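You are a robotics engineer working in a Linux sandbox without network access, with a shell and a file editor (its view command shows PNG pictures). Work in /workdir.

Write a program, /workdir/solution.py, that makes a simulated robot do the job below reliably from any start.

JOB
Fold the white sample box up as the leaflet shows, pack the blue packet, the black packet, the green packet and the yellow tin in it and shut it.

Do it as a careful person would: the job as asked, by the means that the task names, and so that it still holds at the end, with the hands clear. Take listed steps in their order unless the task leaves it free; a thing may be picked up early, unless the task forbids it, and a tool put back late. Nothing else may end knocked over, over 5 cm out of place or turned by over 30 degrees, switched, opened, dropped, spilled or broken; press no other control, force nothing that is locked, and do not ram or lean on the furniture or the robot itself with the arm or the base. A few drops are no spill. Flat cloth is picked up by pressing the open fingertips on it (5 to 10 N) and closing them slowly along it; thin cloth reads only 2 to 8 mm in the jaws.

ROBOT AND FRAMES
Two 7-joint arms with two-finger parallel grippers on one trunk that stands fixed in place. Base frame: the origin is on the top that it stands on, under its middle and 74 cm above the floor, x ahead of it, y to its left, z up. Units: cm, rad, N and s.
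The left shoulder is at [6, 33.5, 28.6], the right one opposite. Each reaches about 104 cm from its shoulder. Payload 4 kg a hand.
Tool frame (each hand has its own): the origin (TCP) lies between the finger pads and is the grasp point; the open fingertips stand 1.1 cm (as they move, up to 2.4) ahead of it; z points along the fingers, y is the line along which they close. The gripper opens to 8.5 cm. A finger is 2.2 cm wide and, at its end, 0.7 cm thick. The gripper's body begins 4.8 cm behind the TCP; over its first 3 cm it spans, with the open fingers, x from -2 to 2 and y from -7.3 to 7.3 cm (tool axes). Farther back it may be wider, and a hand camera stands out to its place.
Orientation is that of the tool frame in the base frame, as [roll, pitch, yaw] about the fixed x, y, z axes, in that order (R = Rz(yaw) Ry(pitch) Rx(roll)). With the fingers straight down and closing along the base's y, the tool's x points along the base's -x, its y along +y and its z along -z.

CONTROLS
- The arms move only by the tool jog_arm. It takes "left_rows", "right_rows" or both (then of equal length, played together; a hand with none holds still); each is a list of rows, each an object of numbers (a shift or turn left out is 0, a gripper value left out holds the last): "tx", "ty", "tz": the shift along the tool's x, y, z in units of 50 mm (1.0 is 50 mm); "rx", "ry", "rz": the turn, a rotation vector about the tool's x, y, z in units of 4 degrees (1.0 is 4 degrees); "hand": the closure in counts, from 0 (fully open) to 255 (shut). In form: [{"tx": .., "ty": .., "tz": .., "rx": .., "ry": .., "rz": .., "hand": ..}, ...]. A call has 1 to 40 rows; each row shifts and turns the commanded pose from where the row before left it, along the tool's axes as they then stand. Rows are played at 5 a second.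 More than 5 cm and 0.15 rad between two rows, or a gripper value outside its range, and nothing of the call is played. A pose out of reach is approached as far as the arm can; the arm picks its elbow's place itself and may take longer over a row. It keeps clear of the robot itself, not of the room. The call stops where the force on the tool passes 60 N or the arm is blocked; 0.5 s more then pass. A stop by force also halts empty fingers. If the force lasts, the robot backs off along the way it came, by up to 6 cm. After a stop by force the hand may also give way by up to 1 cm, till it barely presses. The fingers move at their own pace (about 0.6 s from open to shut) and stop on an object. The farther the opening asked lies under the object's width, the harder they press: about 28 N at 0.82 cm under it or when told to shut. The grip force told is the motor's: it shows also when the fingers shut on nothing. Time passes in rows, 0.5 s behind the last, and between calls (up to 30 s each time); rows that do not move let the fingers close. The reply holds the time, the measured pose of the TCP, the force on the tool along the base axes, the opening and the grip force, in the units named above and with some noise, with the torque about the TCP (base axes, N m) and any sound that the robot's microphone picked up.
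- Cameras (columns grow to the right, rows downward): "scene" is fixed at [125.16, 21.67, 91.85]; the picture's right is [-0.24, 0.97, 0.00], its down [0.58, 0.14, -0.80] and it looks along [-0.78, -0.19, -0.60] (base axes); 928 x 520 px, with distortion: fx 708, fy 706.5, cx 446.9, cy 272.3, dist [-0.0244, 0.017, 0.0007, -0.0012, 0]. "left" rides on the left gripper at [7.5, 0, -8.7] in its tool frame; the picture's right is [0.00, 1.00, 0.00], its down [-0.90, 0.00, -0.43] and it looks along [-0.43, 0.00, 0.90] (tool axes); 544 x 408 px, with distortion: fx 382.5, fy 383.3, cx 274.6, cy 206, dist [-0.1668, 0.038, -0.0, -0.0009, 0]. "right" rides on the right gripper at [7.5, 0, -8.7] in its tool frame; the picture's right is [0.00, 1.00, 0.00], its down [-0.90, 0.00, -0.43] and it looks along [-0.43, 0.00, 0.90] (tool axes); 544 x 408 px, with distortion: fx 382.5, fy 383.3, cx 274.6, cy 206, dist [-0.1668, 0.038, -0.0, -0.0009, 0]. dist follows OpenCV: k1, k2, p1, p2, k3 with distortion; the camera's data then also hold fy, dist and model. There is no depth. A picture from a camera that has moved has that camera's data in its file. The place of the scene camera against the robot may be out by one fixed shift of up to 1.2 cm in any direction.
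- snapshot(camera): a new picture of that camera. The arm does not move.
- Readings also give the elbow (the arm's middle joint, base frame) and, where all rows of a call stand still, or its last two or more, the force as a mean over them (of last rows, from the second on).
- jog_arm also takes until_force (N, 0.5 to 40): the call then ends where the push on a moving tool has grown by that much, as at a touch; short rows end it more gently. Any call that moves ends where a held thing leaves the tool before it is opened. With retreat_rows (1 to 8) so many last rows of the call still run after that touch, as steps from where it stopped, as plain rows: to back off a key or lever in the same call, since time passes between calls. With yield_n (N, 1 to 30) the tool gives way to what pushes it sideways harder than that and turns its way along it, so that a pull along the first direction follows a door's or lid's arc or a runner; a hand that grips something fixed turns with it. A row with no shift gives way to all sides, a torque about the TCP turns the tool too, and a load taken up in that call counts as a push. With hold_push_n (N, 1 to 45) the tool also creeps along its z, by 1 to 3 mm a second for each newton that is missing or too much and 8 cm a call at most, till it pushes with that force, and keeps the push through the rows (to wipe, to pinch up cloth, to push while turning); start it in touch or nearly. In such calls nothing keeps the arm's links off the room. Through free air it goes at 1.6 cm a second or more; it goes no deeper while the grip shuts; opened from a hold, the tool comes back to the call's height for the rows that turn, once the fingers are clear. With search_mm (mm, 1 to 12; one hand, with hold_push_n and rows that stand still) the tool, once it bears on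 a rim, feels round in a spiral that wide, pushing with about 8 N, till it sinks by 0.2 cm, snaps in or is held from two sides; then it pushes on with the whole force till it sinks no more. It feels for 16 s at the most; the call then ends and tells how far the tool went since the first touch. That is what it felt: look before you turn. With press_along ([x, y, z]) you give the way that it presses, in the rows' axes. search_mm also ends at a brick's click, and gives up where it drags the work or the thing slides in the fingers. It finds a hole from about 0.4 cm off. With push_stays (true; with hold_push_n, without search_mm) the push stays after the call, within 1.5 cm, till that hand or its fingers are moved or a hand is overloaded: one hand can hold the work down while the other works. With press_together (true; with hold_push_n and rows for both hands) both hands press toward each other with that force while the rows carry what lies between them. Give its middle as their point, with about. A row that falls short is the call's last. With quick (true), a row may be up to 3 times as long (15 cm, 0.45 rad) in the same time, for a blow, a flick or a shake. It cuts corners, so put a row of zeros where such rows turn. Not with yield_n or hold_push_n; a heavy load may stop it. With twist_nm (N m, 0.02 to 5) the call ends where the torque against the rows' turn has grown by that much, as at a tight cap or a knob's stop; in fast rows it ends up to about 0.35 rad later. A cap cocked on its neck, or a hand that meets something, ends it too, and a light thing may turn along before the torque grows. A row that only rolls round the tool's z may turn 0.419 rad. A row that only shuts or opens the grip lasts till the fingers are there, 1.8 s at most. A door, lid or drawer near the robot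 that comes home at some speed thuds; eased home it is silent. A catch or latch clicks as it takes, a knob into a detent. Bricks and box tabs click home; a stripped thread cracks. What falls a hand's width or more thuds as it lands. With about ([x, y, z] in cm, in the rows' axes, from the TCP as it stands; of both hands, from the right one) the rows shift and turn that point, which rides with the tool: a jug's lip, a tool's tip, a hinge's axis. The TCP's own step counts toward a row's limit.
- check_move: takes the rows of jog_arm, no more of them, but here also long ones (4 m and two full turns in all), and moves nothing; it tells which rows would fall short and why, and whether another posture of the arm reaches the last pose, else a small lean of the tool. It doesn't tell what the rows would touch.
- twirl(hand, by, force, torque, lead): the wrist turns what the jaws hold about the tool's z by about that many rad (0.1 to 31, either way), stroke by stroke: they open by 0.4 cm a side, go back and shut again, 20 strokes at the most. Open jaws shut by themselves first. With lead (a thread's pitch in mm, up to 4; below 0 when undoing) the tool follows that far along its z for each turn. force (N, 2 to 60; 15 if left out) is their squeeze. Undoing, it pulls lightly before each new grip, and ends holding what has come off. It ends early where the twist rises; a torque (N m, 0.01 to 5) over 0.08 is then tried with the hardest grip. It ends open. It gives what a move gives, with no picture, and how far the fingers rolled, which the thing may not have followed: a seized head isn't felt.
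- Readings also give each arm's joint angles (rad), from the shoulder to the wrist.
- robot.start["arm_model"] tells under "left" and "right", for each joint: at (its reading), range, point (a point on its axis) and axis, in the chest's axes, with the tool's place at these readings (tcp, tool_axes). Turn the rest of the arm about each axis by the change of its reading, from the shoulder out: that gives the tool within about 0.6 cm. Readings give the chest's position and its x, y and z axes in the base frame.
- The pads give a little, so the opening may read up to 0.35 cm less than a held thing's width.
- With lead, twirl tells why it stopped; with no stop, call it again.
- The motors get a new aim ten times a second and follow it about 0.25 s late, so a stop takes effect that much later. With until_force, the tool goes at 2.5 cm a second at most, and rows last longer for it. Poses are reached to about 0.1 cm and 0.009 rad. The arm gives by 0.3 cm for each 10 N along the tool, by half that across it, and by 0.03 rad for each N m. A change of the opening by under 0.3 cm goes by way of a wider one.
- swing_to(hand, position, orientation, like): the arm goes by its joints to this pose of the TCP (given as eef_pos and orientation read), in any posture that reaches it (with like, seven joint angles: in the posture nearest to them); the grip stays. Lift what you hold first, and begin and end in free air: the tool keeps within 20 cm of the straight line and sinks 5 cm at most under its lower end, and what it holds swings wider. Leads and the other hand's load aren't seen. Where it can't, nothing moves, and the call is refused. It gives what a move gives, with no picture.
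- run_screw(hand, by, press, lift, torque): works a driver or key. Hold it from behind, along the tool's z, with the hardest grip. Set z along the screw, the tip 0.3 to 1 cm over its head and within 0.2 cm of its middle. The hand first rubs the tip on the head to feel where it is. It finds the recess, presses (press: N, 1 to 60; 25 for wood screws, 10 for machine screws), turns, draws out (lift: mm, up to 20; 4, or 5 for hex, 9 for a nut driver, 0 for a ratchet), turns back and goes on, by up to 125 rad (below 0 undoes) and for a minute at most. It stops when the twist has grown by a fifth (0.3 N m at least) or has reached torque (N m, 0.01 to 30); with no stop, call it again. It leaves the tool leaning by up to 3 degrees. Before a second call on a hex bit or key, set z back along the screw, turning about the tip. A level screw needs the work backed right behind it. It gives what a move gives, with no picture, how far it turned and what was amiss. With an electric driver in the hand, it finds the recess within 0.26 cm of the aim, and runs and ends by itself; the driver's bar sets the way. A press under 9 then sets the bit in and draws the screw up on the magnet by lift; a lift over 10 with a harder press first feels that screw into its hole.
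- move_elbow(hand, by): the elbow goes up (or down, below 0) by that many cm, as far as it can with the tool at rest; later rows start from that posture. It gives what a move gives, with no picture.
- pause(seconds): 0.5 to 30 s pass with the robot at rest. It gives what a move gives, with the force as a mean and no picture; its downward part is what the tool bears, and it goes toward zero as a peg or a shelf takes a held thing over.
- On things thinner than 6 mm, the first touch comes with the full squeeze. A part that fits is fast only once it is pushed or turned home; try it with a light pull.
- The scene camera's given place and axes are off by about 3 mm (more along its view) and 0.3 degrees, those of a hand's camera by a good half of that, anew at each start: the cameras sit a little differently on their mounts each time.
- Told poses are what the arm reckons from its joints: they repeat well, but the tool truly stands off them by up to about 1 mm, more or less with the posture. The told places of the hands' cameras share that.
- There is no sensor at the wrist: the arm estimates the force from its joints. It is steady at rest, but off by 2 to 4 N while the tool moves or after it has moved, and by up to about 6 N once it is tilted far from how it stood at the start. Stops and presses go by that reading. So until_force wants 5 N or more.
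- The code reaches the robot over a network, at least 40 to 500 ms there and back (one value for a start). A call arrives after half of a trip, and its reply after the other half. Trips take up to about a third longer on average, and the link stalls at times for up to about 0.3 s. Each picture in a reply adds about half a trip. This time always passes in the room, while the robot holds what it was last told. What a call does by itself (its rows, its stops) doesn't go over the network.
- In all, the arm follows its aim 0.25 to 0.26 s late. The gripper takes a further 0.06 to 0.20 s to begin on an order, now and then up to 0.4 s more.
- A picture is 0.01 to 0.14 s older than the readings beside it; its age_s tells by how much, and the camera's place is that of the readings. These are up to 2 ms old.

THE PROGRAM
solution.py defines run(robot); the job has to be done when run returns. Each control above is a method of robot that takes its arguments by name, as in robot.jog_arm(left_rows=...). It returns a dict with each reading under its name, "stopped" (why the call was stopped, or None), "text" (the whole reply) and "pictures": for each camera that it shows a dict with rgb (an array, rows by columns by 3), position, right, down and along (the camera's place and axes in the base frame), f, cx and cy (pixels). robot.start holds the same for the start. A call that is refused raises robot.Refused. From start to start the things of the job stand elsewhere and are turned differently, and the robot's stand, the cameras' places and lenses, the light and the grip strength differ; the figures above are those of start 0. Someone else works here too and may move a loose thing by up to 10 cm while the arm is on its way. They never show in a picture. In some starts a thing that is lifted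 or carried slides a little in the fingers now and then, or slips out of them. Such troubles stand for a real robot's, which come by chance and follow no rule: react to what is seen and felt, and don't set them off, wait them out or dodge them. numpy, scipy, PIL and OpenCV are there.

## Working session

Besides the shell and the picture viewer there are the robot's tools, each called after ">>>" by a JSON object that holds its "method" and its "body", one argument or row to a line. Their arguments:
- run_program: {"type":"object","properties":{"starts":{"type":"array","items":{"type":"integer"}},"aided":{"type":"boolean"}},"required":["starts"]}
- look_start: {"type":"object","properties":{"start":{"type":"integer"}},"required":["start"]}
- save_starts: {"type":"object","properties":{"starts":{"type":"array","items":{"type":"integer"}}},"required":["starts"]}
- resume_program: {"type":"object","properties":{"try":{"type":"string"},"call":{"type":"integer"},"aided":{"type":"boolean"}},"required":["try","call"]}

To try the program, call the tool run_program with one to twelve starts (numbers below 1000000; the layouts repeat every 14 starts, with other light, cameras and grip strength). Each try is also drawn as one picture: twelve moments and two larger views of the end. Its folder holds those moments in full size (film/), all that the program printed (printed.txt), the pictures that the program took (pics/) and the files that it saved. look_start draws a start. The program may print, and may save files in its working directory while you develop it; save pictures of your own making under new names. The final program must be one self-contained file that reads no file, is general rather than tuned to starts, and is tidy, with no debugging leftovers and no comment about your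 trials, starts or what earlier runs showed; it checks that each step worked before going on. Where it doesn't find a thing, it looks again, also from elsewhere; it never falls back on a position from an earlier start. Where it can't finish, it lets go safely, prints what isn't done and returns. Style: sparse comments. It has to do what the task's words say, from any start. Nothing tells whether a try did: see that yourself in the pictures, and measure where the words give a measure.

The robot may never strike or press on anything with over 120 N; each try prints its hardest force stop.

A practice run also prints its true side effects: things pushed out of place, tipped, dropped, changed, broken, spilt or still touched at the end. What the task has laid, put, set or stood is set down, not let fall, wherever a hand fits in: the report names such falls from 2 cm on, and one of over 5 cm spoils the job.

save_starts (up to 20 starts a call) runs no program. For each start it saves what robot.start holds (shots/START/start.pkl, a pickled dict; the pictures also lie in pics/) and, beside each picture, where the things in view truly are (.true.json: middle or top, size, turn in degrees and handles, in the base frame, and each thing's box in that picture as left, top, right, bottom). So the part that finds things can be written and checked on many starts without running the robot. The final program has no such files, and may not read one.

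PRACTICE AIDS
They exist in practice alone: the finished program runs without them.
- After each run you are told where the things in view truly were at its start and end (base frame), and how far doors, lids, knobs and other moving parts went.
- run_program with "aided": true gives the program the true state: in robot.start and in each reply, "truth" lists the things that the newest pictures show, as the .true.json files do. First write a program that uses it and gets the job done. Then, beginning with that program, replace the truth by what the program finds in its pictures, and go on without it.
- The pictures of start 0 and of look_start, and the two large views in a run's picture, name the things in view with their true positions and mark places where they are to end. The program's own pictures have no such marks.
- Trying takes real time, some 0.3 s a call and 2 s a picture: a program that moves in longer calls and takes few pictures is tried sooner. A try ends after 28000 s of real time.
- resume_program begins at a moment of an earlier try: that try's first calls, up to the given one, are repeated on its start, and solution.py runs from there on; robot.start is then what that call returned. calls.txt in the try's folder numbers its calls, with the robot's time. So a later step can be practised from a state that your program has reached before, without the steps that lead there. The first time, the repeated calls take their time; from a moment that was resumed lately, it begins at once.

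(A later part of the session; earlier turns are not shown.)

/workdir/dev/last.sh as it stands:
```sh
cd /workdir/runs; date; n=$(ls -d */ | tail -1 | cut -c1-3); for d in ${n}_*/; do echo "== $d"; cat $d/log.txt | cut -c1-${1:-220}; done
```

>>> {"method": "run_program", "body": {
  "starts": [7,10,4],
  "aided": true
}}

```text
start 7: the program ran to its end; ended at 302 s after 115 calls; force stops 0; side effects: none; picture: runs/034_start7/film.png
truly, at the start (base frame, cm): white sample box middle [52.2, 13.5, 0.2], turned 177.0 degrees; blue packet middle [45.0, 42.5, 1.0], turned 176.0 degrees; white sample box inside top [52.2, 13.3, 0.3], turned 177.0 degrees; black packet middle [42.9, 56.3, 0.9], turned 22.0 degrees; green packet middle [53.5, 51.1, 1.0], turned 156.0 degrees; yellow tin middle [61.8, 44.5, 0.9], turned -1.0 degrees; white sample box right back ear middle [40.5, 3.9, 0.2], turned to 0.0 degrees (shut 90.0, open 0.0); leaflet middle [16.5, -5.2, 13.3], turned 90.0 degrees; white sample box right lid wing middle [41.1, -6.2, 0.2], turned to 0.0 degrees (shut 90.0, open 0.0); white sample box right side middle [41.0, 14.0, 0.2], turned to -0.0 degrees (shut 90.0, open 0.0); white sample box back wall middle [51.7, 3.3, 0.2], turned to -0.0 degrees (shut 90.0, open 0.0); white sample box lid middle [51.2, -6.4, 0.2], turned to -0.0 degrees (shut 90.0, open 0.0); white sample box inner wall middle [53.0, 29.4, 0.2], turned to -0.0 degrees (shut 90.0, open 0.0); white sample box right front ear middle [41.5, 24.3, 0.2], turned to -0.0 degrees (shut 90.0, open 0.0); white sample box wall top middle [52.9, 26.6, 0.2], turned to -0.0 degrees (shut 90.0, open 0.0); white sample box lid flap middle [50.8, -15.6, 0.2], turned to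 0.0 degrees (shut 90.0, open 0.0)
truly, at the end (base frame, cm): white sample box middle [38.8, 6.8, 0.2], turned -174.0 degrees; blue packet middle [45.0, 42.5, 1.0], turned 176.0 degrees; white sample box inside top [38.9, 6.6, 0.3], turned -174.0 degrees; black packet middle [42.9, 56.3, 0.9], turned 22.0 degrees; green packet middle [53.5, 51.1, 1.0], turned 156.0 degrees; yellow tin middle [61.8, 44.5, 0.9], turned -1.0 degrees; black nozzle holder middle [37.0, -43.0, 2.6], turned -90.0 degrees; red suction cup middle [43.0, -34.0, 0.9], turned -90.0 degrees; green seal ring middle [49.0, -43.0, 1.5], turned -90.0 degrees; seal rest middle [49.0, -43.0, 0.8], turned 90.0 degrees; white sample box inner wall middle [37.3, 22.7, 0.2], turned to 0.0 degrees (shut 90.0, open 0.0); white sample box lid flap middle [41.7, -22.3, 0.2], turned to 0.0 degrees (shut 90.0, open 0.0); white sample box left front ear middle [46.8, 17.8, 2.7], turned to 1.4 degrees (shut 90.0, open 0.0); white sample box wall top middle [37.6, 19.8, 0.2], turned to 0.0 degrees (shut 90.0, open 0.0); grey end plate middle [41.0, -64.0, 1.8], turned 90.0 degrees; white sample box right front ear middle [28.7, 16.1, 2.7], turned to -0.9 degrees (shut 90.0, open 0.0)
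truly, parts that move: white sample box right back ear turns from 90 (shut) to 0 (open) degrees: 0 at the start, -5.8 to 0.2 on the way, -0.9 at the end; white sample box right lid wing turns from 90 (shut) to 0 (open) degrees: 0 at the start, 0 to 0 on the way, 0 at the end; white sample box right side turns from 90 (shut) to 0 (open) degrees: -0 at the start, -0 to 137.4 on the way, 79.5 at the end; white sample box back wall turns from 90 (shut) to 0 (open) degrees: -0 at the start, -0 to 0.1 on the way, 0 at the end; white sample box lid turns from 90 (shut) to 0 (open) degrees: -0 at the start, -0 to -0 on the way, -0 at the end; white sample box inner wall turns from 90 (shut) to 0 (open) degrees: -0 at the start, -0 to -0 on the way, 0 at the end; white sample box right front ear turns from 90 (shut) to 0 (open) degrees: -0 at the start, -5.8 to -0 on the way, -0.9 at the end; white sample box wall top turns from 90 (shut) to 0 (open) degrees: -0 at the start, -0 to -0 on the way, 0 at the end
Setback: the fold stands at only 1 degrees
Setback: the fold stands at only 1 degrees
Setback: the fold stands at only 2 degrees
Stopped, as the fold stands at only 2 degrees. Not done: ('ear', -1, -1), ('ear', -1, 1), ('ear', 1, -1), ('ear', 1, 1), inner, front, ('wing', -1), ('wing', 1), flap, blue packet, black packet, green packet, yellow tin, lid

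start 10: the program ran to its end; ended at 515 s after 189 calls; force stops 0; side effects: kit nozzles on the floor; kit stick on the floor; picture: runs/034_start10/film.png
truly, at the start (base frame, cm): white sample box middle [12.2, -15.3, 0.2], turned 145.0 degrees; blue packet middle [39.7, 2.4, 1.0], turned 106.0 degrees; white sample box inside top [12.1, -15.4, 0.3], turned 145.0 degrees; black packet middle [4.0, 10.5, 0.9], turned -104.0 degrees; green packet middle [32.0, 9.2, 1.0], turned 93.0 degrees; yellow tin middle [26.0, 16.2, 0.9], turned 25.0 degrees; white sample box left front ear middle [27.2, -13.4, 0.2], turned to -0.0 degrees (shut 90.0, open 0.0); white sample box left side middle [21.3, -21.8, 0.2], turned to 0.0 degrees (shut 90.0, open 0.0); white sample box inner wall middle [21.4, -2.2, 0.2], turned to -0.0 degrees (shut 90.0, open 0.0); white sample box wall top middle [19.7, -4.6, 0.2], turned to -0.0 degrees (shut 90.0, open 0.0); white sample box left back ear middle [15.4, -30.1, 0.2], turned to 0.0 degrees (shut 90.0, open 0.0); white sample box front wall middle [18.1, -6.9, 0.2], turned to -0.0 degrees (shut 90.0, open 0.0)
truly, at the end (base frame, cm): white sample box middle [23.3, -10.7, 0.2], turned -81.0 degrees; blue packet middle [21.0, 8.7, -73.0], turned -46.0 degrees; white sample box inside top [23.5, -10.6, 0.3], turned -81.0 degrees; green packet middle [32.7, 21.9, 1.0], turned 37.0 degrees; yellow tin middle [34.4, 16.6, 0.9], turned 82.0 degrees; white sample box left side middle [21.9, -1.7, 2.7], turned to 79.5 degrees (shut 90.0, open 0.0); white sample box left back ear middle [31.9, 0.0, 2.7], turned to -0.7 degrees (shut 90.0, open 0.0); white sample box left front ear middle [11.8, -3.3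, 2.7], turned to 1.4 degrees (shut 90.0, open 0.0); white sample box back wall middle [33.4, -9.0, 0.2], turned to -0.0 degrees (shut 90.0, open 0.0); white sample box front wall middle [13.2, -12.3, 0.2], turned to 0.1 degrees (shut 90.0, open 0.0); white sample box wall top middle [10.4, -12.7, 0.2], turned to 0.0 degrees (shut 90.0, open 0.0); white sample box right side middle [24.8, -19.6, 2.7], turned to 80.1 degrees (shut 90.0, open 0.0); white sample box inner wall middle [7.6, -13.2, 0.2], turned to 0.0 degrees (shut 90.0, open 0.0); white sample box left lid wing middle [41.7, 2.6, 0.2], turned to 0.0 degrees (shut 90.0, open 0.0); white sample box right front ear middle [14.6, -20.9, 2.7], turned to 7.4 degrees (shut 90.0, open 0.0); white sample box right back ear middle [34.8, -18.1, 2.7], turned to -0.8 degrees (shut 90.0, open 0.0)
truly, parts that move: white sample box left front ear turns from 90 (shut) to 0 (open) degrees: -0 at the start, -9.2 to 1.4 on the way, 1.4 at the end; white sample box left side turns from 90 (shut) to 0 (open) degrees: 0 at the start, -0.2 to 139.1 on the way, 79.5 at the end; white sample box inner wall turns from 90 (shut) to 0 (open) degrees: -0 at the start, -0 to -0 on the way, 0 at the end; white sample box wall top turns from 90 (shut) to 0 (open) degrees: -0 at the start, -0 to -0 on the way, 0 at the end; white sample box left back ear turns from 90 (shut) to 0 (open) degrees: 0 at the start, -9.2 to 0.4 on the way, -0.7 at the end; white sample box front wall turns from 90 (shut) to 0 (open) degrees: -0 at the start, -0 to 0.2 on the way, 0.1 at the end; white sample box back wall turns from 90 (shut) to 0 (open) degrees: -0 at the start, -0.2 to 0.3 on the way, -0 at the end; white sample box right side turns from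 90 (shut) to 0 (open) degrees: -0 at the start, -0 to 137.4 on the way, 80.1 at the end
Setback: the fold stands at only 2 degrees
Setback: the fold stands at only 3 degrees
Setback: the left hand stopped: out of reach
Stopped, as the left hand stopped: out of reach. Not done: ('ear', -1, -1), ('ear', -1, 1), ('ear', 1, -1), ('ear', 1, 1), inner, front, ('wing', -1), ('wing', 1), flap, blue packet, black packet, green packet, yellow tin, lid
The hands could not draw back all the way: the left hand stopped: out of reach

start 4: the program ran to its end; ended at 472 s after 169 calls; force stops 0; side effects: none; picture: runs/034_start4/film.png
truly, at the start (base frame, cm): white sample box middle [23.4, -28.4, 0.2], turned 43.0 degrees; blue packet middle [43.9, -49.1, 1.0], turned -65.0 degrees; white sample box inside top [23.3, -28.2, 0.3], turned 43.0 degrees; black packet middle [36.5, -51.3, 0.9], turned -43.0 degrees; green packet middle [45.0, -19.1, 1.0], turned 74.0 degrees; yellow tin middle [25.6, -57.4, 0.9], turned 0.0 degrees; leaflet middle [27.0, 8.3, 13.3], turned -55.0 degrees; white sample box right front ear middle [38.6, -28.1, 0.2], turned to -0.0 degrees (shut 90.0, open 0.0); white sample box inner wall middle [34.4, -40.0, 0.2], turned to -0.0 degrees (shut 90.0, open 0.0); white sample box wall top middle [32.4, -37.9, 0.2], turned to -0.0 degrees (shut 90.0, open 0.0); white sample box front wall middle [30.4, -35.8, 0.2], turned to -0.0 degrees (shut 90.0, open 0.0); white sample box right side middle [31.6, -20.7, 0.2], turned to -0.0 degrees (shut 90.0, open 0.0); white sample box right back ear middle [24.5, -13.3, 0.2], turned to 0.0 degrees (shut 90.0, open 0.0); white sample box right lid wing middle [16.9, -6.7, 0.2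], turned to 0.0 degrees (shut 90.0, open 0.0); white sample box left side middle [15.3, -36.1, 0.2], turned to 0.0 degrees (shut 90.0, open 0.0); white sample box back wall middle [16.4, -20.9, 0.2], turned to -0.0 degrees (shut 90.0, open 0.0)
truly, at the end (base frame, cm): white sample box middle [39.8, -36.8, 0.2], turned 85.0 degrees; white sample box inside top [39.7, -36.8, 0.3], turned 85.0 degrees; black packet middle [36.5, -51.3, 0.9], turned -43.0 degrees; green packet middle [44.0, -13.2, 1.0], turned 81.0 degrees; yellow tin middle [25.6, -57.4, 0.9], turned 0.0 degrees; white sample box left side middle [39.0, -46.0, 2.7], turned to 78.7 degrees (shut 90.0, open 0.0); white sample box left front ear middle [49.2, -46.8, 2.7], turned to 1.3 degrees (shut 90.0, open 0.0); white sample box right side middle [40.7, -27.8, 2.7], turned to 79.9 degrees (shut 90.0, open 0.0); white sample box left back ear middle [28.9, -45.1, 2.6], turned to -1.2 degrees (shut 90.0, open 0.0); white sample box right front ear middle [50.9, -28.8, 2.7], turned to 1.4 degrees (shut 90.0, open 0.0); white sample box right back ear middle [30.5, -26.9, 2.7], turned to 1.5 degrees (shut 90.0, open 0.0); white sample box front wall middle [50.0, -37.8, 0.2], turned to 0.0 degrees (shut 90.0, open 0.0); white sample box back wall middle [29.6, -35.9, 0.2], turned to 0.0 degrees (shut 90.0, open 0.0); white sample box wall top middle [52.9, -38.0, 0.2], turned to -0.0 degrees (shut 90.0, open 0.0); white sample box inner wall middle [55.7, -38.3, 0.2], turned to -0.0 degrees (shut 90.0, open 0.0); white sample box lid middle [20.0, -35.0, 0.2], turned to 0.0 degrees (shut 90.0, open 0.0)
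truly, parts that move: white sample box right front ear turns from 90 (shut) to 0 (open) degrees: -0 at the start, -3.8 to 1.4 on the way, 1.4 at the end; white sample box inner wall turns from 90 (shut) to 0 (open) degrees: -0 at the start, -0 to -0 on the way, -0 at the end; white sample box wall top turns from 90 (shut) to 0 (open) degrees: -0 at the start, -0 to -0 on the way, -0 at the end; white sample box front wall turns from 90 (shut) to 0 (open) degrees: -0 at the start, -0 to 0.2 on the way, 0 at the end; white sample box right side turns from 90 (shut) to 0 (open) degrees: -0 at the start, -0 to 136.4 on the way, 79.9 at the end; white sample box right back ear turns from 90 (shut) to 0 (open) degrees: 0 at the start, -3.8 to 1.5 on the way, 1.5 at the end; white sample box right lid wing turns from 90 (shut) to 0 (open) degrees: 0 at the start, 0 to 0 on the way, 0 at the end; white sample box left side turns from 90 (shut) to 0 (open) degrees: 0 at the start, 0 to 135.6 on the way, 78.7 at the end
Setback: the fold stands at only 0 degrees
Setback: the fold stands at only 1 degrees
Setback: the fold stands at only 0 degrees
Stopped, as the fold stands at only 0 degrees. Not done: ('ear', -1, -1), ('ear', -1, 1), ('ear', 1, -1), ('ear', 1, 1), inner, front, ('wing', -1), ('wing', 1), flap, blue packet, black packet, green packet, yellow tin, lid
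```

```bash
sh /workdir/dev/last.sh 150
```

```text
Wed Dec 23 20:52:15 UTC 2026
== 034_start10/
   look at [ 12.2 -15.2 144.6] err [ 0.01 -0.03] -0.4 m1.00 n2 | 
[29 78s 88r] survey at [ 12.2 -15.2 144.6] err [ 0.01 -0.03] -0.4 blu [ 40   2 105] bla [ 4 11 72] gre [32  9 92] yel [26 16  0]
[29 78s 90r] SLIDE left [0. 3. 3.] 0.0 to [ 20.2 -15.2 144.6] 5
     >> 38 jog_arm stopped in row 3 (left hand): the held thing left the tool
   look at [ 18.3 -15.9 145.4] err [-0.01 -0.13] 0.4 m1.00 n1 | 
[41 107s 118r] PARK blue packet right db0.0 [ 40.   2. 105.] -> [14. 18.  0.] err [ 0.  -0.2]
[51 137s 145r] PARK green packet right db0.0 [32.  9. 92.] -> [14.  8.  0.] err [ 0.   -0.05]
[60 161s 169r] SLIDE left [0. 3. 3.] 0.0 to [ 30.3  -5.9 145.4] 7
     >> 69 jog_arm stopped in row 3 (left hand): the held thing left the tool
   look at [ 26.8  -9.6 144.4] err [-0.01 -0.19] 0.4 m1.00 n1 | 
[72 191s 199r] FOLD s- left 0 5
   settle -1.02
   bears -0.01
   settle -2.29
   bears 0.39
   settle -3.62
   bears 0.36
   look at [ 23.6  -7.7 144.2] err [0.17 0.02] 0.2 m1.00 n1 s-=80 | ls=81
[110 278s 327r] SLIDE left [-10.   0.   5.] 0.0 to [ 27.6  -7.7 124.2] 3
     >> 116 jog_arm heard: thud, thud
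   look at [ 27.5  -7.6 125. ] err [0.06 0.11] 0.0 m1.00 n1 | 
[120 322s 390r] FOLD s+ right 0 11
   settle -0.12
   bears 0.84
   found green packet [33. 22. 39.] err [0.1 0.3]
   look at [ 27.5  -7.7 125.2] err [0.07 0.19] 0.2 m0.99 n1 s+=80 | ls=80 rs=80
[143 385s 458r] FOLD e-- left 1 0
   look at [ 21.6  -6.9 128.2] err [0.04 0.06] 0.2 m1.00 n1 e--=2 | lfe=1 ls=81 rs=80
## Setback: the fold stands at only 2 degrees
   found yellow tin [34. 17.  0.] err [-0.1 -0. ]
   look at [ 21.5  -6.8 128.2] err [0.17 0.02] 0.2 m1.00 n2 e--=3 e-+=1 e+-=2 e++=0 | lfe=1 ls=81 rs=80
[160 426s 505r] FOLD e-- right 1 0
   found black packet [  0.   2. 180.] err [-14.8 -24.9]
   look at [ 15.4  -6.3 131.3] err [0.06 0.01] 0.3 m1.00 n1 e--=3 | lfe=1 ls=81 rs=80
## Setback: the fold stands at only 3 degrees
   look at [ 15.3  -6.3 131.3] err [0.06 0.07] 0.3 m0.99 n2 e--=3 e-+=1 e+-=0 e++=0 | lfe=1 ls=81 rs=80
[179 471s 565r] SLIDE left [-10.   0.   5.] 0.0 to [ 37.3  -0.3 121.3] 12
     >> 187 jog_arm left hand out of reach, approached as far as the arm can: row 11 (row 11: the arm would meet the robot's body; short by 0.4 cm and
## Setback: the left hand stopped: out of reach
## Stopped, as the left hand stopped: out of reach. Not done: ('ear', -1, -1), ('ear', -1, 1), ('ear', 1, -1), ('ear', 1, 1), inner, front, ('wing', -
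     >> 189 jog_arm left hand out of reach, approached as far as the arm can: row 2 (row 2: the arm would meet the robot's body; short by 2.4 cm and 0
## The hands could not draw back all the way: the left hand stopped: out of reach
END 602r lfe=1 ls=81 rs=80
== 034_start4/
   look at [ 23.4 -28.2  43.3] err [0.02 0.09] 0.3 m0.99 n2 | 
[33 83s 94r] survey at [ 23.4 -28.2  43.3] err [0.02 0.09] 0.3 blu [ 44 -49 116] bla [ 36 -51 139] gre [ 45 -19  74] yel [ 25 -58  30]
[33 83s 94r] SLIDE left [0. 3. 3.] 0.0 to [ 21.4 -32.2  43.3] 3
     >> 40 jog_arm stopped in row 3 (left hand): the held thing left the tool
   look at [ 21.7 -31.4  43.3] err [-0.01  0.01] -0.7 m1.00 n1 | 
[44 114s 124r] FOLD s+ left 0 21
   settle -0.38
   bears 0.77
   look at [ 21.5 -31.8  44.3] err [0.09 0.12] 0.3 m0.97 n1 s+=79 | rs=80
[65 172s 197r] SLIDE right [10.  0.  5.] 0.0 to [ 33.5 -27.8  64.3] 7
   look at [ 33.2 -27.5  64.3] err [0.15 0.34] 0.3 m0.98 n1 | 
[74 200s 236r] PARK blue packet right db0.0 [ 44. -49. 116.] -> [46. 10.  0.] err [-0.3  0.1]
[84 234s 278r] SLIDE left [10.  0.  5.] 0.0 to [ 47.2 -33.5  84.3] 8
   look at [ 47.4 -33.2  84.7] err [0.26 0.27] 0.7 m1.00 n1 | 
[94 271s 320r] FOLD s- right 0 8
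   settle -0.40
   bears 0.77
   found black packet [ 37. -51. 138.] err [ 0.1 -0. ]
   look at [ 47.3 -32.8  84.4] err [0.04 0.16] 0.4 m1.00 n1 s-=81 | lbe=-1 lfe=-1 ls=79 rs=79
[117 330s 399r] FOLD e-- right 1 0
   look at [ 43.1 -27.9  87.1] err [0.24 0.24] 0.1 m1.00 n1 e--=0 | lbe=-1 lfe=1 ls=79 rs=79
## Setback: the fold stands at only 0 degrees
   look at [ 43.1 -28.1  87.3] err [0.01 0.24] 0.3 m0.99 n2 e--=0 e-+=0 e+-=0 e++=-2 | lbe=-1 lfe=1 ls=79 rs=79
[133 369s 439r] FOLD e+- right 1 0
[133 369s 439r] PARK green packet right db1.0 [ 45. -19.  74.] -> [ 12.  -4. 150.] err [ 1. -6.]
   found green packet [ 44. -13.  81.] err [0.  0.1]
[138 383s 455r] FOLD e+- right 1 0
   look at [ 38.5 -32.1  84.5] err [-0.14  0.09] 0.5 m1.00 n1 e+-=1 | lbe=-1 lfe=1 ls=79 rfe=1 rs=80
## Setback: the fold stands at only 1 degrees
   found yellow tin [ 25. -57.   0.] err [-0.2  0. ]
   look at [ 38.5 -32.1  84.1] err [-0.05  0.09] 0.1 m0.99 n2 e--=1 e-+=-1 e+-=2 e++=-2 | lbe=-1 lfe=1 ls=79 rfe=1 rs=80
[157 434s 512r] FOLD e++ left 0 0
   look at [ 39.7 -37.   85. ] err [-0.2   0.13] 0.0 m1.00 n1 e++=0 | lbe=-1 lfe=1 ls=79 rbe=2 rfe=1 rs=80
## Setback: the fold stands at only 0 degrees
## Stopped, as the fold stands at only 0 degrees. Not done: ('ear', -1, -1), ('ear', -1, 1), ('ear', 1, -1), ('ear', 1, 1), inner, front, ('wing', -1)
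END 542r lbe=-1 lfe=1 ls=79 rbe=2 rfe=1 rs=80
== 034_start7/
   look at [ 52.4  13.5 177.4] err [-0.15 -0.03] 0.4 m1.00 n2 | 
[31 79s 89r] survey at [ 52.4  13.5 177.4] err [-0.15 -0.03] 0.4 blu [45 43 -4] bla [43 56 21] gre [ 54  51 156] yel [62 45  0]
[31 79s 89r] FOLD s- left 0 8
   settle -0.65
   bears 0.83
   look at [ 51.7  13.3 177.7] err [-0.14 -0.  ] -0.3 m1.00 n1 s-=80 | ls=80
[53 137s 154r] FOLD s+ right 0 7
   settle -0.26
   bears 0.80
   look at [ 52.2  13.4 178.3] err [-0.19  0.1 ] 0.3 m1.00 n1 s+=81 | ls=80 rs=80
[72 191s 215r] FOLD e-- left 1 0
   look at [  47.9    8.9 -179.2] err [-0.14  0.11] -0.2 m1.00 n1 e--=1 | lfe=1 ls=80 rs=80
## Setback: the fold stands at only 1 degrees
   look at [  47.9    8.9 -179.2] err [-0.07  0.04] -0.2 m1.00 n2 e--=1 e-+=0 e+-=-1 e++=-2 | lfe=1 ls=80 rs=80
[87 227s 255r] FOLD e-- left 0 0
   look at [  43.8    4.3 -176.8] err [-0.13  0.07] 0.2 m1.00 n1 e--=1 | lfe=1 ls=80 rs=80
## Setback: the fold stands at only 1 degrees
   look at [  43.8    4.2 -176.7] err [-0.11  0.14] 0.3 m1.00 n2 e--=1 e-+=0 e+-=-1 e++=-2 | lfe=1 ls=80 rs=80
[102 265s 301r] FOLD e-+ right 0 0
   look at [  38.9    6.7 -174.2] err [-0.04  0.12] -0.2 m1.00 n1 e-+=2 | lbe=2 lfe=1 ls=80 rs=80
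## Setback: the fold stands at only 2 degrees
## Stopped, as the fold stands at only 2 degrees. Not done: ('ear', -1, -1), ('ear', -1, 1), ('ear', 1, -1), ('ear', 1, 1), inner, front, ('wing', -1)
END 343r lbe=2 lfe=1 ls=80 rs=80
```

```bash
cd /workdir; ls; wc -l src/*; cat src/a_base.py src/b_rig.py
```

```text
dev
pics
runs
shots
solution.py
src
start0
  165 src/a_base.py
  206 src/b_rig.py
   87 src/c_model.py
  334 src/d_vision.py
   87 src/dbg.py
   24 src/e.py
  350 src/e_steps.py
  201 src/f_plan.py
  409 src/g_job.py
 1863 total
"""Fold the sample box, pack the four things in it and shut it. Units: cm, N; hinge and yaw angles in degrees."""
import itertools
from collections import Counter, namedtuple

import cv2
import numpy as np
from scipy import ndimage, sparse
from scipy.sparse.csgraph import dijkstra
from scipy.spatial import cKDTree
from scipy.spatial.transform import Rotation

X, Y, Z = np.eye(3)
HANDS = ('left', 'right')
OTHER = {'left': 'right', 'right': 'left'}
OPEN = 8.5


class Trouble(Exception):
    pass


def need(condition, complaint):
    if not condition:
        raise Trouble(complaint)


# ---------------------------------------------------------------- geometry

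def sin(a):
    return np.sin(np.radians(a))


def cos(a):
    return np.cos(np.radians(a))


def norm(v):
    return np.linalg.norm(v, axis=-1)


def wrap(a):
    return (a + 180) % 360 - 180


def polar(a):
    return np.array([cos(a), sin(a)])


def spin(axis, angle):
    """Rotation matrices about a unit axis, for one angle or an array of them (rad)."""
    k = np.cross(np.eye(3), axis)
    angle = np.asarray(angle, float)[..., None, None]
    return np.eye(3) + np.sin(angle) * k + (1 - np.cos(angle)) * (k @ k)


def turn_between(a, b):
    return Rotation.from_matrix(a.T @ b).as_rotvec()


def facing(z, x):
    """Tool axes with the fingers along z and the camera on the side of x."""
    z = z / norm(z)
    y = np.cross(z, x)
    y = y / norm(y)
    return np.stack([np.cross(y, z), y, z], 1)


def down(toward, lean):
    return toward * sin(lean) - Z * cos(lean)


def to_base(place, p, R=None):
    """Carry points (or a pose) from a frame on the table, place = (x, y, yaw), into the base frame."""
    place = np.asarray(place, float)
    B = spin(Z, np.radians(place[..., 2]))
    p = (B @ np.asarray(p, float)[..., None])[..., 0] + place * [1, 1, 0]
    return p if R is None else (p, B @ R)


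def placed(place, poses):
    """Poses, given as (position, axes, gap[, force]) in a frame on the table, in the base frame."""
    return [(*to_base(place, *pose[:2]), pose[2], *(to_base((0, 0, place[2]), f) for f in pose[3:])) for pose in poses]


def to_local(place, p):
    place = np.asarray(place, float)
    return ((p - place * [1, 1, 0])[..., None, :] @ spin(Z, np.radians(place[..., 2])))[..., 0, :]


# ---------------------------------------------------------------- arm model

UPPER, FORE, WRIST = 42.08, 31.43, 30.95
SIDE = {'left': 1, 'right': -1}
SHOULDER = {h: np.array([6, 33.5 * s, 28.6]) for h, s in SIDE.items()}
JOINT_SIGNS = {h: np.array([-s, 1, s, 1, s, 1, s]) for h, s in SIDE.items()}
JOINT_STIFFNESS = np.array([900] * 4 + [420] * 3) * 100
FLIP = np.diag([-1., -1, 1])
RADII = np.array([1.2, 1.2, 1.9, 1.9, 2.3, 2.3, 4.2, 2.6, 2.6, 4.5, 4.7, 4.7, 4.9, 4.5, 4.5, 4.8, 5.5, 5, 5, 5])
HAND_BALLS = 13
HAND, ARM = slice(HAND_BALLS), slice(HAND_BALLS, None)
COLUMNS = ((0, 0, 5.5, 14), (0, 0, 2.5, 150), (6, 33.5, 5.2, 34), (6, -33.5, 5.2, 34))


def tip_ahead(gap):
    return np.sqrt(5.7 ** 2 - (gap / 2 - .55) ** 2) - 3.29


def posture(hand, p, R):
    """Joint angles with the elbow up, each counted right-handed about its link."""
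    v = p - WRIST * R[..., 2] - SHOULDER[hand]
    j1 = np.arctan2(v[..., 1], v[..., 0])
    j4 = np.arccos(np.clip((norm(v) ** 2 - UPPER ** 2 - FORE ** 2) / (2 * UPPER * FORE), -1, 1))
    j2 = np.arctan2(norm(v[..., :2]), v[..., 2]) - np.arctan2(FORE * np.sin(j4), UPPER + FORE * np.cos(j4))
    M = np.swapaxes(spin(Z, j1) @ spin(Y, j2 + j4), -1, -2) @ R @ FLIP
    return np.stack([j1, j2, 0 * j1, j4, np.arctan2(M[..., 1, 2], M[..., 0, 2]),
                     np.arccos(np.clip(M[..., 2, 2], -1, 1)), np.arctan2(M[..., 2, 1], -M[..., 2, 0])], -1)


def forward(hand, q):
    """Tool pose and the joints' (point, axis) pairs."""
    p, R, joints = SHOULDER[hand], np.eye(3), []
    for i, length in enumerate((0, 0, UPPER, 0, FORE, 0, WRIST)):
        axis = Y if i % 2 else Z
        joints.append((p, R @ axis))
        R = R @ spin(axis, q[..., i])
        p = p + length * R[..., 2]
    return p, R @ FLIP, joints


def hand_balls(gap):
    tip = tip_ahead(gap)
    fingers = [(0, s * y, z) for y, z in ((gap / 2 + .2, tip - 1.2), (gap / 2 + 1.2, tip - 5.1), (4.5, -6.7))
               for s in (-1, 1)]
    return np.array(fingers + [(0, 0, -9), (7.3, 0, -10.3), (6, 0, -14), (-.5, 0, -14), (0, 0, -19.5),
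                               (0, 0, -25), (0, 0, -WRIST)])


def balls(hand, p, R, gap):
    """Centres of the balls (RADII) that stand for an arm, and its joint angles."""
    q = posture(hand, p, R)
    tool = p[..., None, :] + hand_balls(gap) @ np.swapaxes(R, -1, -2)
    lean = np.sin(q[..., 1])
    elbow = SHOULDER[hand] + UPPER * np.stack([lean * np.cos(q[..., 0]), lean * np.sin(q[..., 0]),
                                               np.cos(q[..., 1])], -1)
    links = [tool[..., -1, :] * (1 - u) + elbow * u for u in (.25, .5, .75, 1)]
    links += [elbow * (1 - u) + SHOULDER[hand] * u for u in (.22, .44, .66)]
    return np.concatenate([tool, np.stack(links, -2)], -2), q


def joint_margin(q):
    """Roughly the travel that is left before a joint's limit or a singular posture."""
    return np.minimum.reduce([(q[..., 3] - .42) * 9, (2.5 - q[..., 3]) * 20, (2.02 - q[..., 5]) * 25,
                              (q[..., 5] - .2) * 25, (2.2 - abs(q[..., 0])) * 25, (2.2 - abs(q[..., 4])) * 25])


def apart(a, b, which_a=slice(None), which_b=slice(None)):
    a, b = a[..., which_a, :], b[..., which_b, :]
    squares = (a * a).sum(-1)[..., None] + (b * b).sum(-1)[..., None, :] - 2 * a @ np.swapaxes(b, -1, -2)
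    return (np.sqrt(np.maximum(squares, 0)) - RADII[which_a, None] - RADII[which_b]).min((-1, -2))


def from_columns(points):
    return np.min([np.maximum(norm(points[..., :2] - (x, y)) - r, points[..., 2] - top)
                   for x, y, r, top in COLUMNS], 0)


# ---------------------------------------------------------------- moving the arms

class Rig:
    """Moves the hands along ways: lists of (position, axes[, gap[, force to exert]]) in the base frame."""

    def __init__(self, robot):
        self.robot, self.room, self.heard = robot, None, ''
        self.reading = robot.start
        self.aim = {h: self.pose(h) for h in HANDS}
        self.carrying = False

    def call(self, control, **arguments):
        try:
            reply = getattr(self.robot, control)(**arguments)
        except self.robot.Refused as refusal:
            raise Trouble(f'{control} was refused: {refusal}')
        if 'left_eef_pos' in reply:
            self.reading = reply
        self.heard += ''.join(line for line in reply['text'].split('\n') if 'heard' in line)
        return reply

    def pose(self, hand):
        return (np.array(self.reading[hand + '_eef_pos'], float),
                Rotation.from_euler('xyz', self.reading[hand + '_orientation']).as_matrix())

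    def joints(self, hand):
        return JOINT_SIGNS[hand] * self.reading[hand + '_joint angles']

    def gap(self, hand):
        return float(np.clip(self.reading[hand + '_finger_gap'], 0, OPEN))

    def body(self, hand):
        return balls(hand, *self.pose(hand), self.gap(hand))[0]

    def give(self, hand):
        p, _, joints = forward(hand, self.joints(hand))
        J = np.array([np.cross(axis, p - point) for point, axis in joints]).T
        return J / JOINT_STIFFNESS @ J.T

    def lag(self, hand):
        return self.aim[hand][0] - self.pose(hand)[0]

    def wait(self, seconds):
        self.call('pause', seconds=seconds)

    def picture(self, camera):
        return self.call('snapshot', camera=camera)['pictures'][camera]

    def rows(self, ways, step, turn):
        rows, at = {h: [] for h in ways}, {h: self.aim[h] for h in ways}
        for k in range(max(map(len, ways.values()))):
            goals = {h: way[min(k, len(way) - 1)] for h, way in ways.items()}
            n = int(max(max(norm(g[0] - at[h][0]) / step, norm(turn_between(at[h][1], g[1])) / turn)
                        for h, g in goals.items())) + 1
            for h, goal in goals.items():
                p, R = at[h]
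                shift, rotation = (goal[0] - p) / n, turn_between(R, goal[1]) / n
                for _ in range(n):
                    values = np.r_[R.T @ shift / 5, np.degrees(rotation) / 4].tolist()
                    row = dict(zip(('tx', 'ty', 'tz', 'rx', 'ry', 'rz'), values))
                    if len(goal) > 2 and goal[2] is not None:
                        row['hand'] = float(np.clip(255 * (1 - goal[2] / OPEN), 0, 255))
                    rows[h].append(row)
                    R = R @ Rotation.from_rotvec(rotation).as_matrix()
                at[h] = goal[:2]
        return rows, at

    def play(self, ways, step=4.5, turn=.145, **options):
        """Returns why the move stopped early, or None."""
        ways = {h: [(w[0] + self.give(h) @ w[3], *w[1:3]) if len(w) > 3 else w for w in way]
                for h, way in ways.items()}
        rows, ends = self.rows(ways, step, turn)
        for i in range(0, len(next(iter(rows.values()))), 40):
            reply = self.call('jog_arm', **{h + '_rows': r[i:i + 40] for h, r in rows.items()}, **options)
            stop = reply['stopped']
            if not stop and 'out of reach' in reply['text']:
                stop = 'out of reach'
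            if stop:
                self.aim.update({h: self.pose(h) for h in ways})
                return stop
        self.aim.update(ends)
        return None

    def go(self, hand, way, step=1., turn=.12):
        """Follow a way to its end; a card that leaves the fingers only interrupts it."""
        for _ in range(4):
            stop = self.play({hand: way}, step, turn)
            if not stop or 'left the tool' not in stop:
                break
            p = self.pose(hand)[0]
            way = way[min(int(np.argmin([norm(w[0] - p) for w in way])) + 1, len(way) - 1):]
        need(not stop, f'the {hand} hand stopped: {stop}')

    def grip(self, hand, gap):
        self.go(hand, [(*self.aim[hand], gap)] * 3)
        return self.gap(hand)

    def lower(self, hand, goal):
        """Descend by feel."""
        self.aim[hand] = self.pose(hand)
        stop = self.play({hand: [goal]}, .5, until_force=12)
        need(not stop, f'the {hand} hand met something on its way down')

    def rise(self, hand, height):
        p, R = self.pose(hand)
        if p[2] < height - .5:
            top = np.r_[p[:2], height]
            self.go(hand, [(p, R), (within_reach(hand, top, R), R)], 3)

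    def route(self, hand, start, goal, height, roll, straight):
        """Up, over and down, unwinding the wrist the way that its limit allows."""
        ends = [(within_reach(hand, np.r_[p[:2], max(p[2], height)], R), R) for p, R in (start, goal[:2])]
        qa, qb = (posture(hand, *end) for end in ends)
        qa[6] += 2 * np.pi * np.round((roll - qa[6]) / (2 * np.pi))
        n = int(max(norm(ends[1][0] - ends[0][0]) / 3.6, abs(qb - qa).max() / .115)) + 2
        u = np.linspace(0, 1, n)[:, None]
        p, R, _ = forward(hand, qa + (qb - qa) * u)
        line = ends[0][0] + (ends[1][0] - ends[0][0]) * u
        p = line if straight else np.c_[p[:, :2], line[:, 2]]
        up, fall = (np.linspace(a, b, int(norm(b - a) / 4.2) + 2)
                    for a, b in ((start[0], ends[0][0]), (ends[1][0], goal[0])))
        p = np.r_[up[1:-1], p, fall[1:]]
        R = np.array([start[1]] * (len(up) - 2) + list(R) + [goal[1]] * (len(fall) - 1))
        return np.r_[within_reach(hand, p[:-1], R[:-1]), p[-1:]], R

    def leeway(self, hand, p, R, gap):
        centres, q = balls(hand, p, R, gap)
        room = self.room.clearance(centres) if self.room else 9
        return centres, np.minimum(room, joint_margin(q) + 2)

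    def travel(self, goals, height=9., straight=False):
        """Bring hands to their goals through free air, moving an idle one aside if need be."""
        best = None
        for legs in leg_orders(goals):
            plan = self.plan_legs(legs, height, straight)
            if best is None or plan[0] > best[0] + .3 * (best[0] > 0):
                best = plan
            if best[0] > 2:
                break
        need(best[0] > -.5, 'no free way for the arms')
        for ways in best[1]:
            self.aim.update({h: self.pose(h) for h in ways})
            stop = self.play(ways)
            need(not stop, f'the arms stopped on their way: {stop}')
        for hand, goal in goals.items():
            self.straighten(hand)

    def plan_legs(self, legs, height, straight):
        at = {h: self.pose(h) for h in HANDS}
        roll = {h: self.joints(h)[6] for h in HANDS}
        gaps = {h: self.gap(h) for h in HANDS}
        worst, plan = 9, []
        for leg in legs:
            ways, swept = {}, {h: balls(h, *at[h], gaps[h])[0][None] for h in HANDS}
            for h, goal in leg.items():
                gap = goal[2] if len(goal) > 2 else None
                gaps[h] = gaps[h] if gap is None else gap
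                options = []
                for level in [height] + [z for z in (16, 24, 32, 40) if z > height]:
                    p, R = self.route(h, at[h], goal, level, roll[h], straight and h == self.carrying)
                    centres, free = self.leeway(h, p, R, gaps[h])
                    unavoidable = min(free[0], free[-1], 3)
                    options.append((min(free.min() + 3 - max(unavoidable, 0), 3), -level, p, R, centres))
                    if options[-1][0] >= 2.9:
                        break
                free, _, p, R, swept[h] = max(options, key=lambda o: o[:2])
                ways[h] = [(a, b, gap if a[2] >= min(height, p[-1, 2]) - .1 else None) for a, b in zip(p, R)]
                worst, at[h], roll[h] = min(worst, free), goal[:2], posture(h, *goal[:2])[6]
            steps = np.arange(max(map(len, swept.values())))
            between = apart(*(c[np.minimum(steps, len(c) - 1)] for c in swept.values()))
            between = between.min() - max(min(between[0], between[-1], 6) - 2.5, 0)
            worst = min(worst, max(between, between / 50))  # the robot itself keeps its arms from touching
            plan.append(ways)
        return worst, plan

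    def straighten(self, hand):
        """Bring an elbow that has drifted back to where the plans expect it."""
        q = posture(hand, *self.pose(hand))
        elbow = self.body(hand)[HAND_BALLS + 3]
        if norm(elbow - self.reading[hand + '_elbow']) > 6 and abs(q[6]) < 2.9:
            self.call('move_elbow', hand=hand, by=20)
        self.aim[hand] = self.pose(hand)


def within_reach(hand, p, R):
    v = p - WRIST * R[..., 2] - SHOULDER[hand]
    reach = np.sqrt(np.maximum(np.where(p[..., 2] > 12, 71, 73) ** 2 - v[..., 2] ** 2, 1))
    return p - v * [1, 1, 0] * np.maximum(1 - reach / norm(v[..., :2]), 0)[..., None]


def ready(hand):
    return np.array([40., 40 * SIDE[hand], 38]), facing(-Z, X)


def leg_orders(goals):
    yield [goals]
    if len(goals) == 2:
        for h in HANDS:
            yield [{h: goals[h]}, {OTHER[h]: goals[OTHER[h]]}]
    for h in goals:
        aside = {OTHER[h]: ready(OTHER[h])}
        rest = [{OTHER[h]: goals[OTHER[h]]}] if len(goals) == 2 else []
        yield [{**aside, h: goals[h]}] + rest
        yield [aside, {h: goals[h]}] + rest
```

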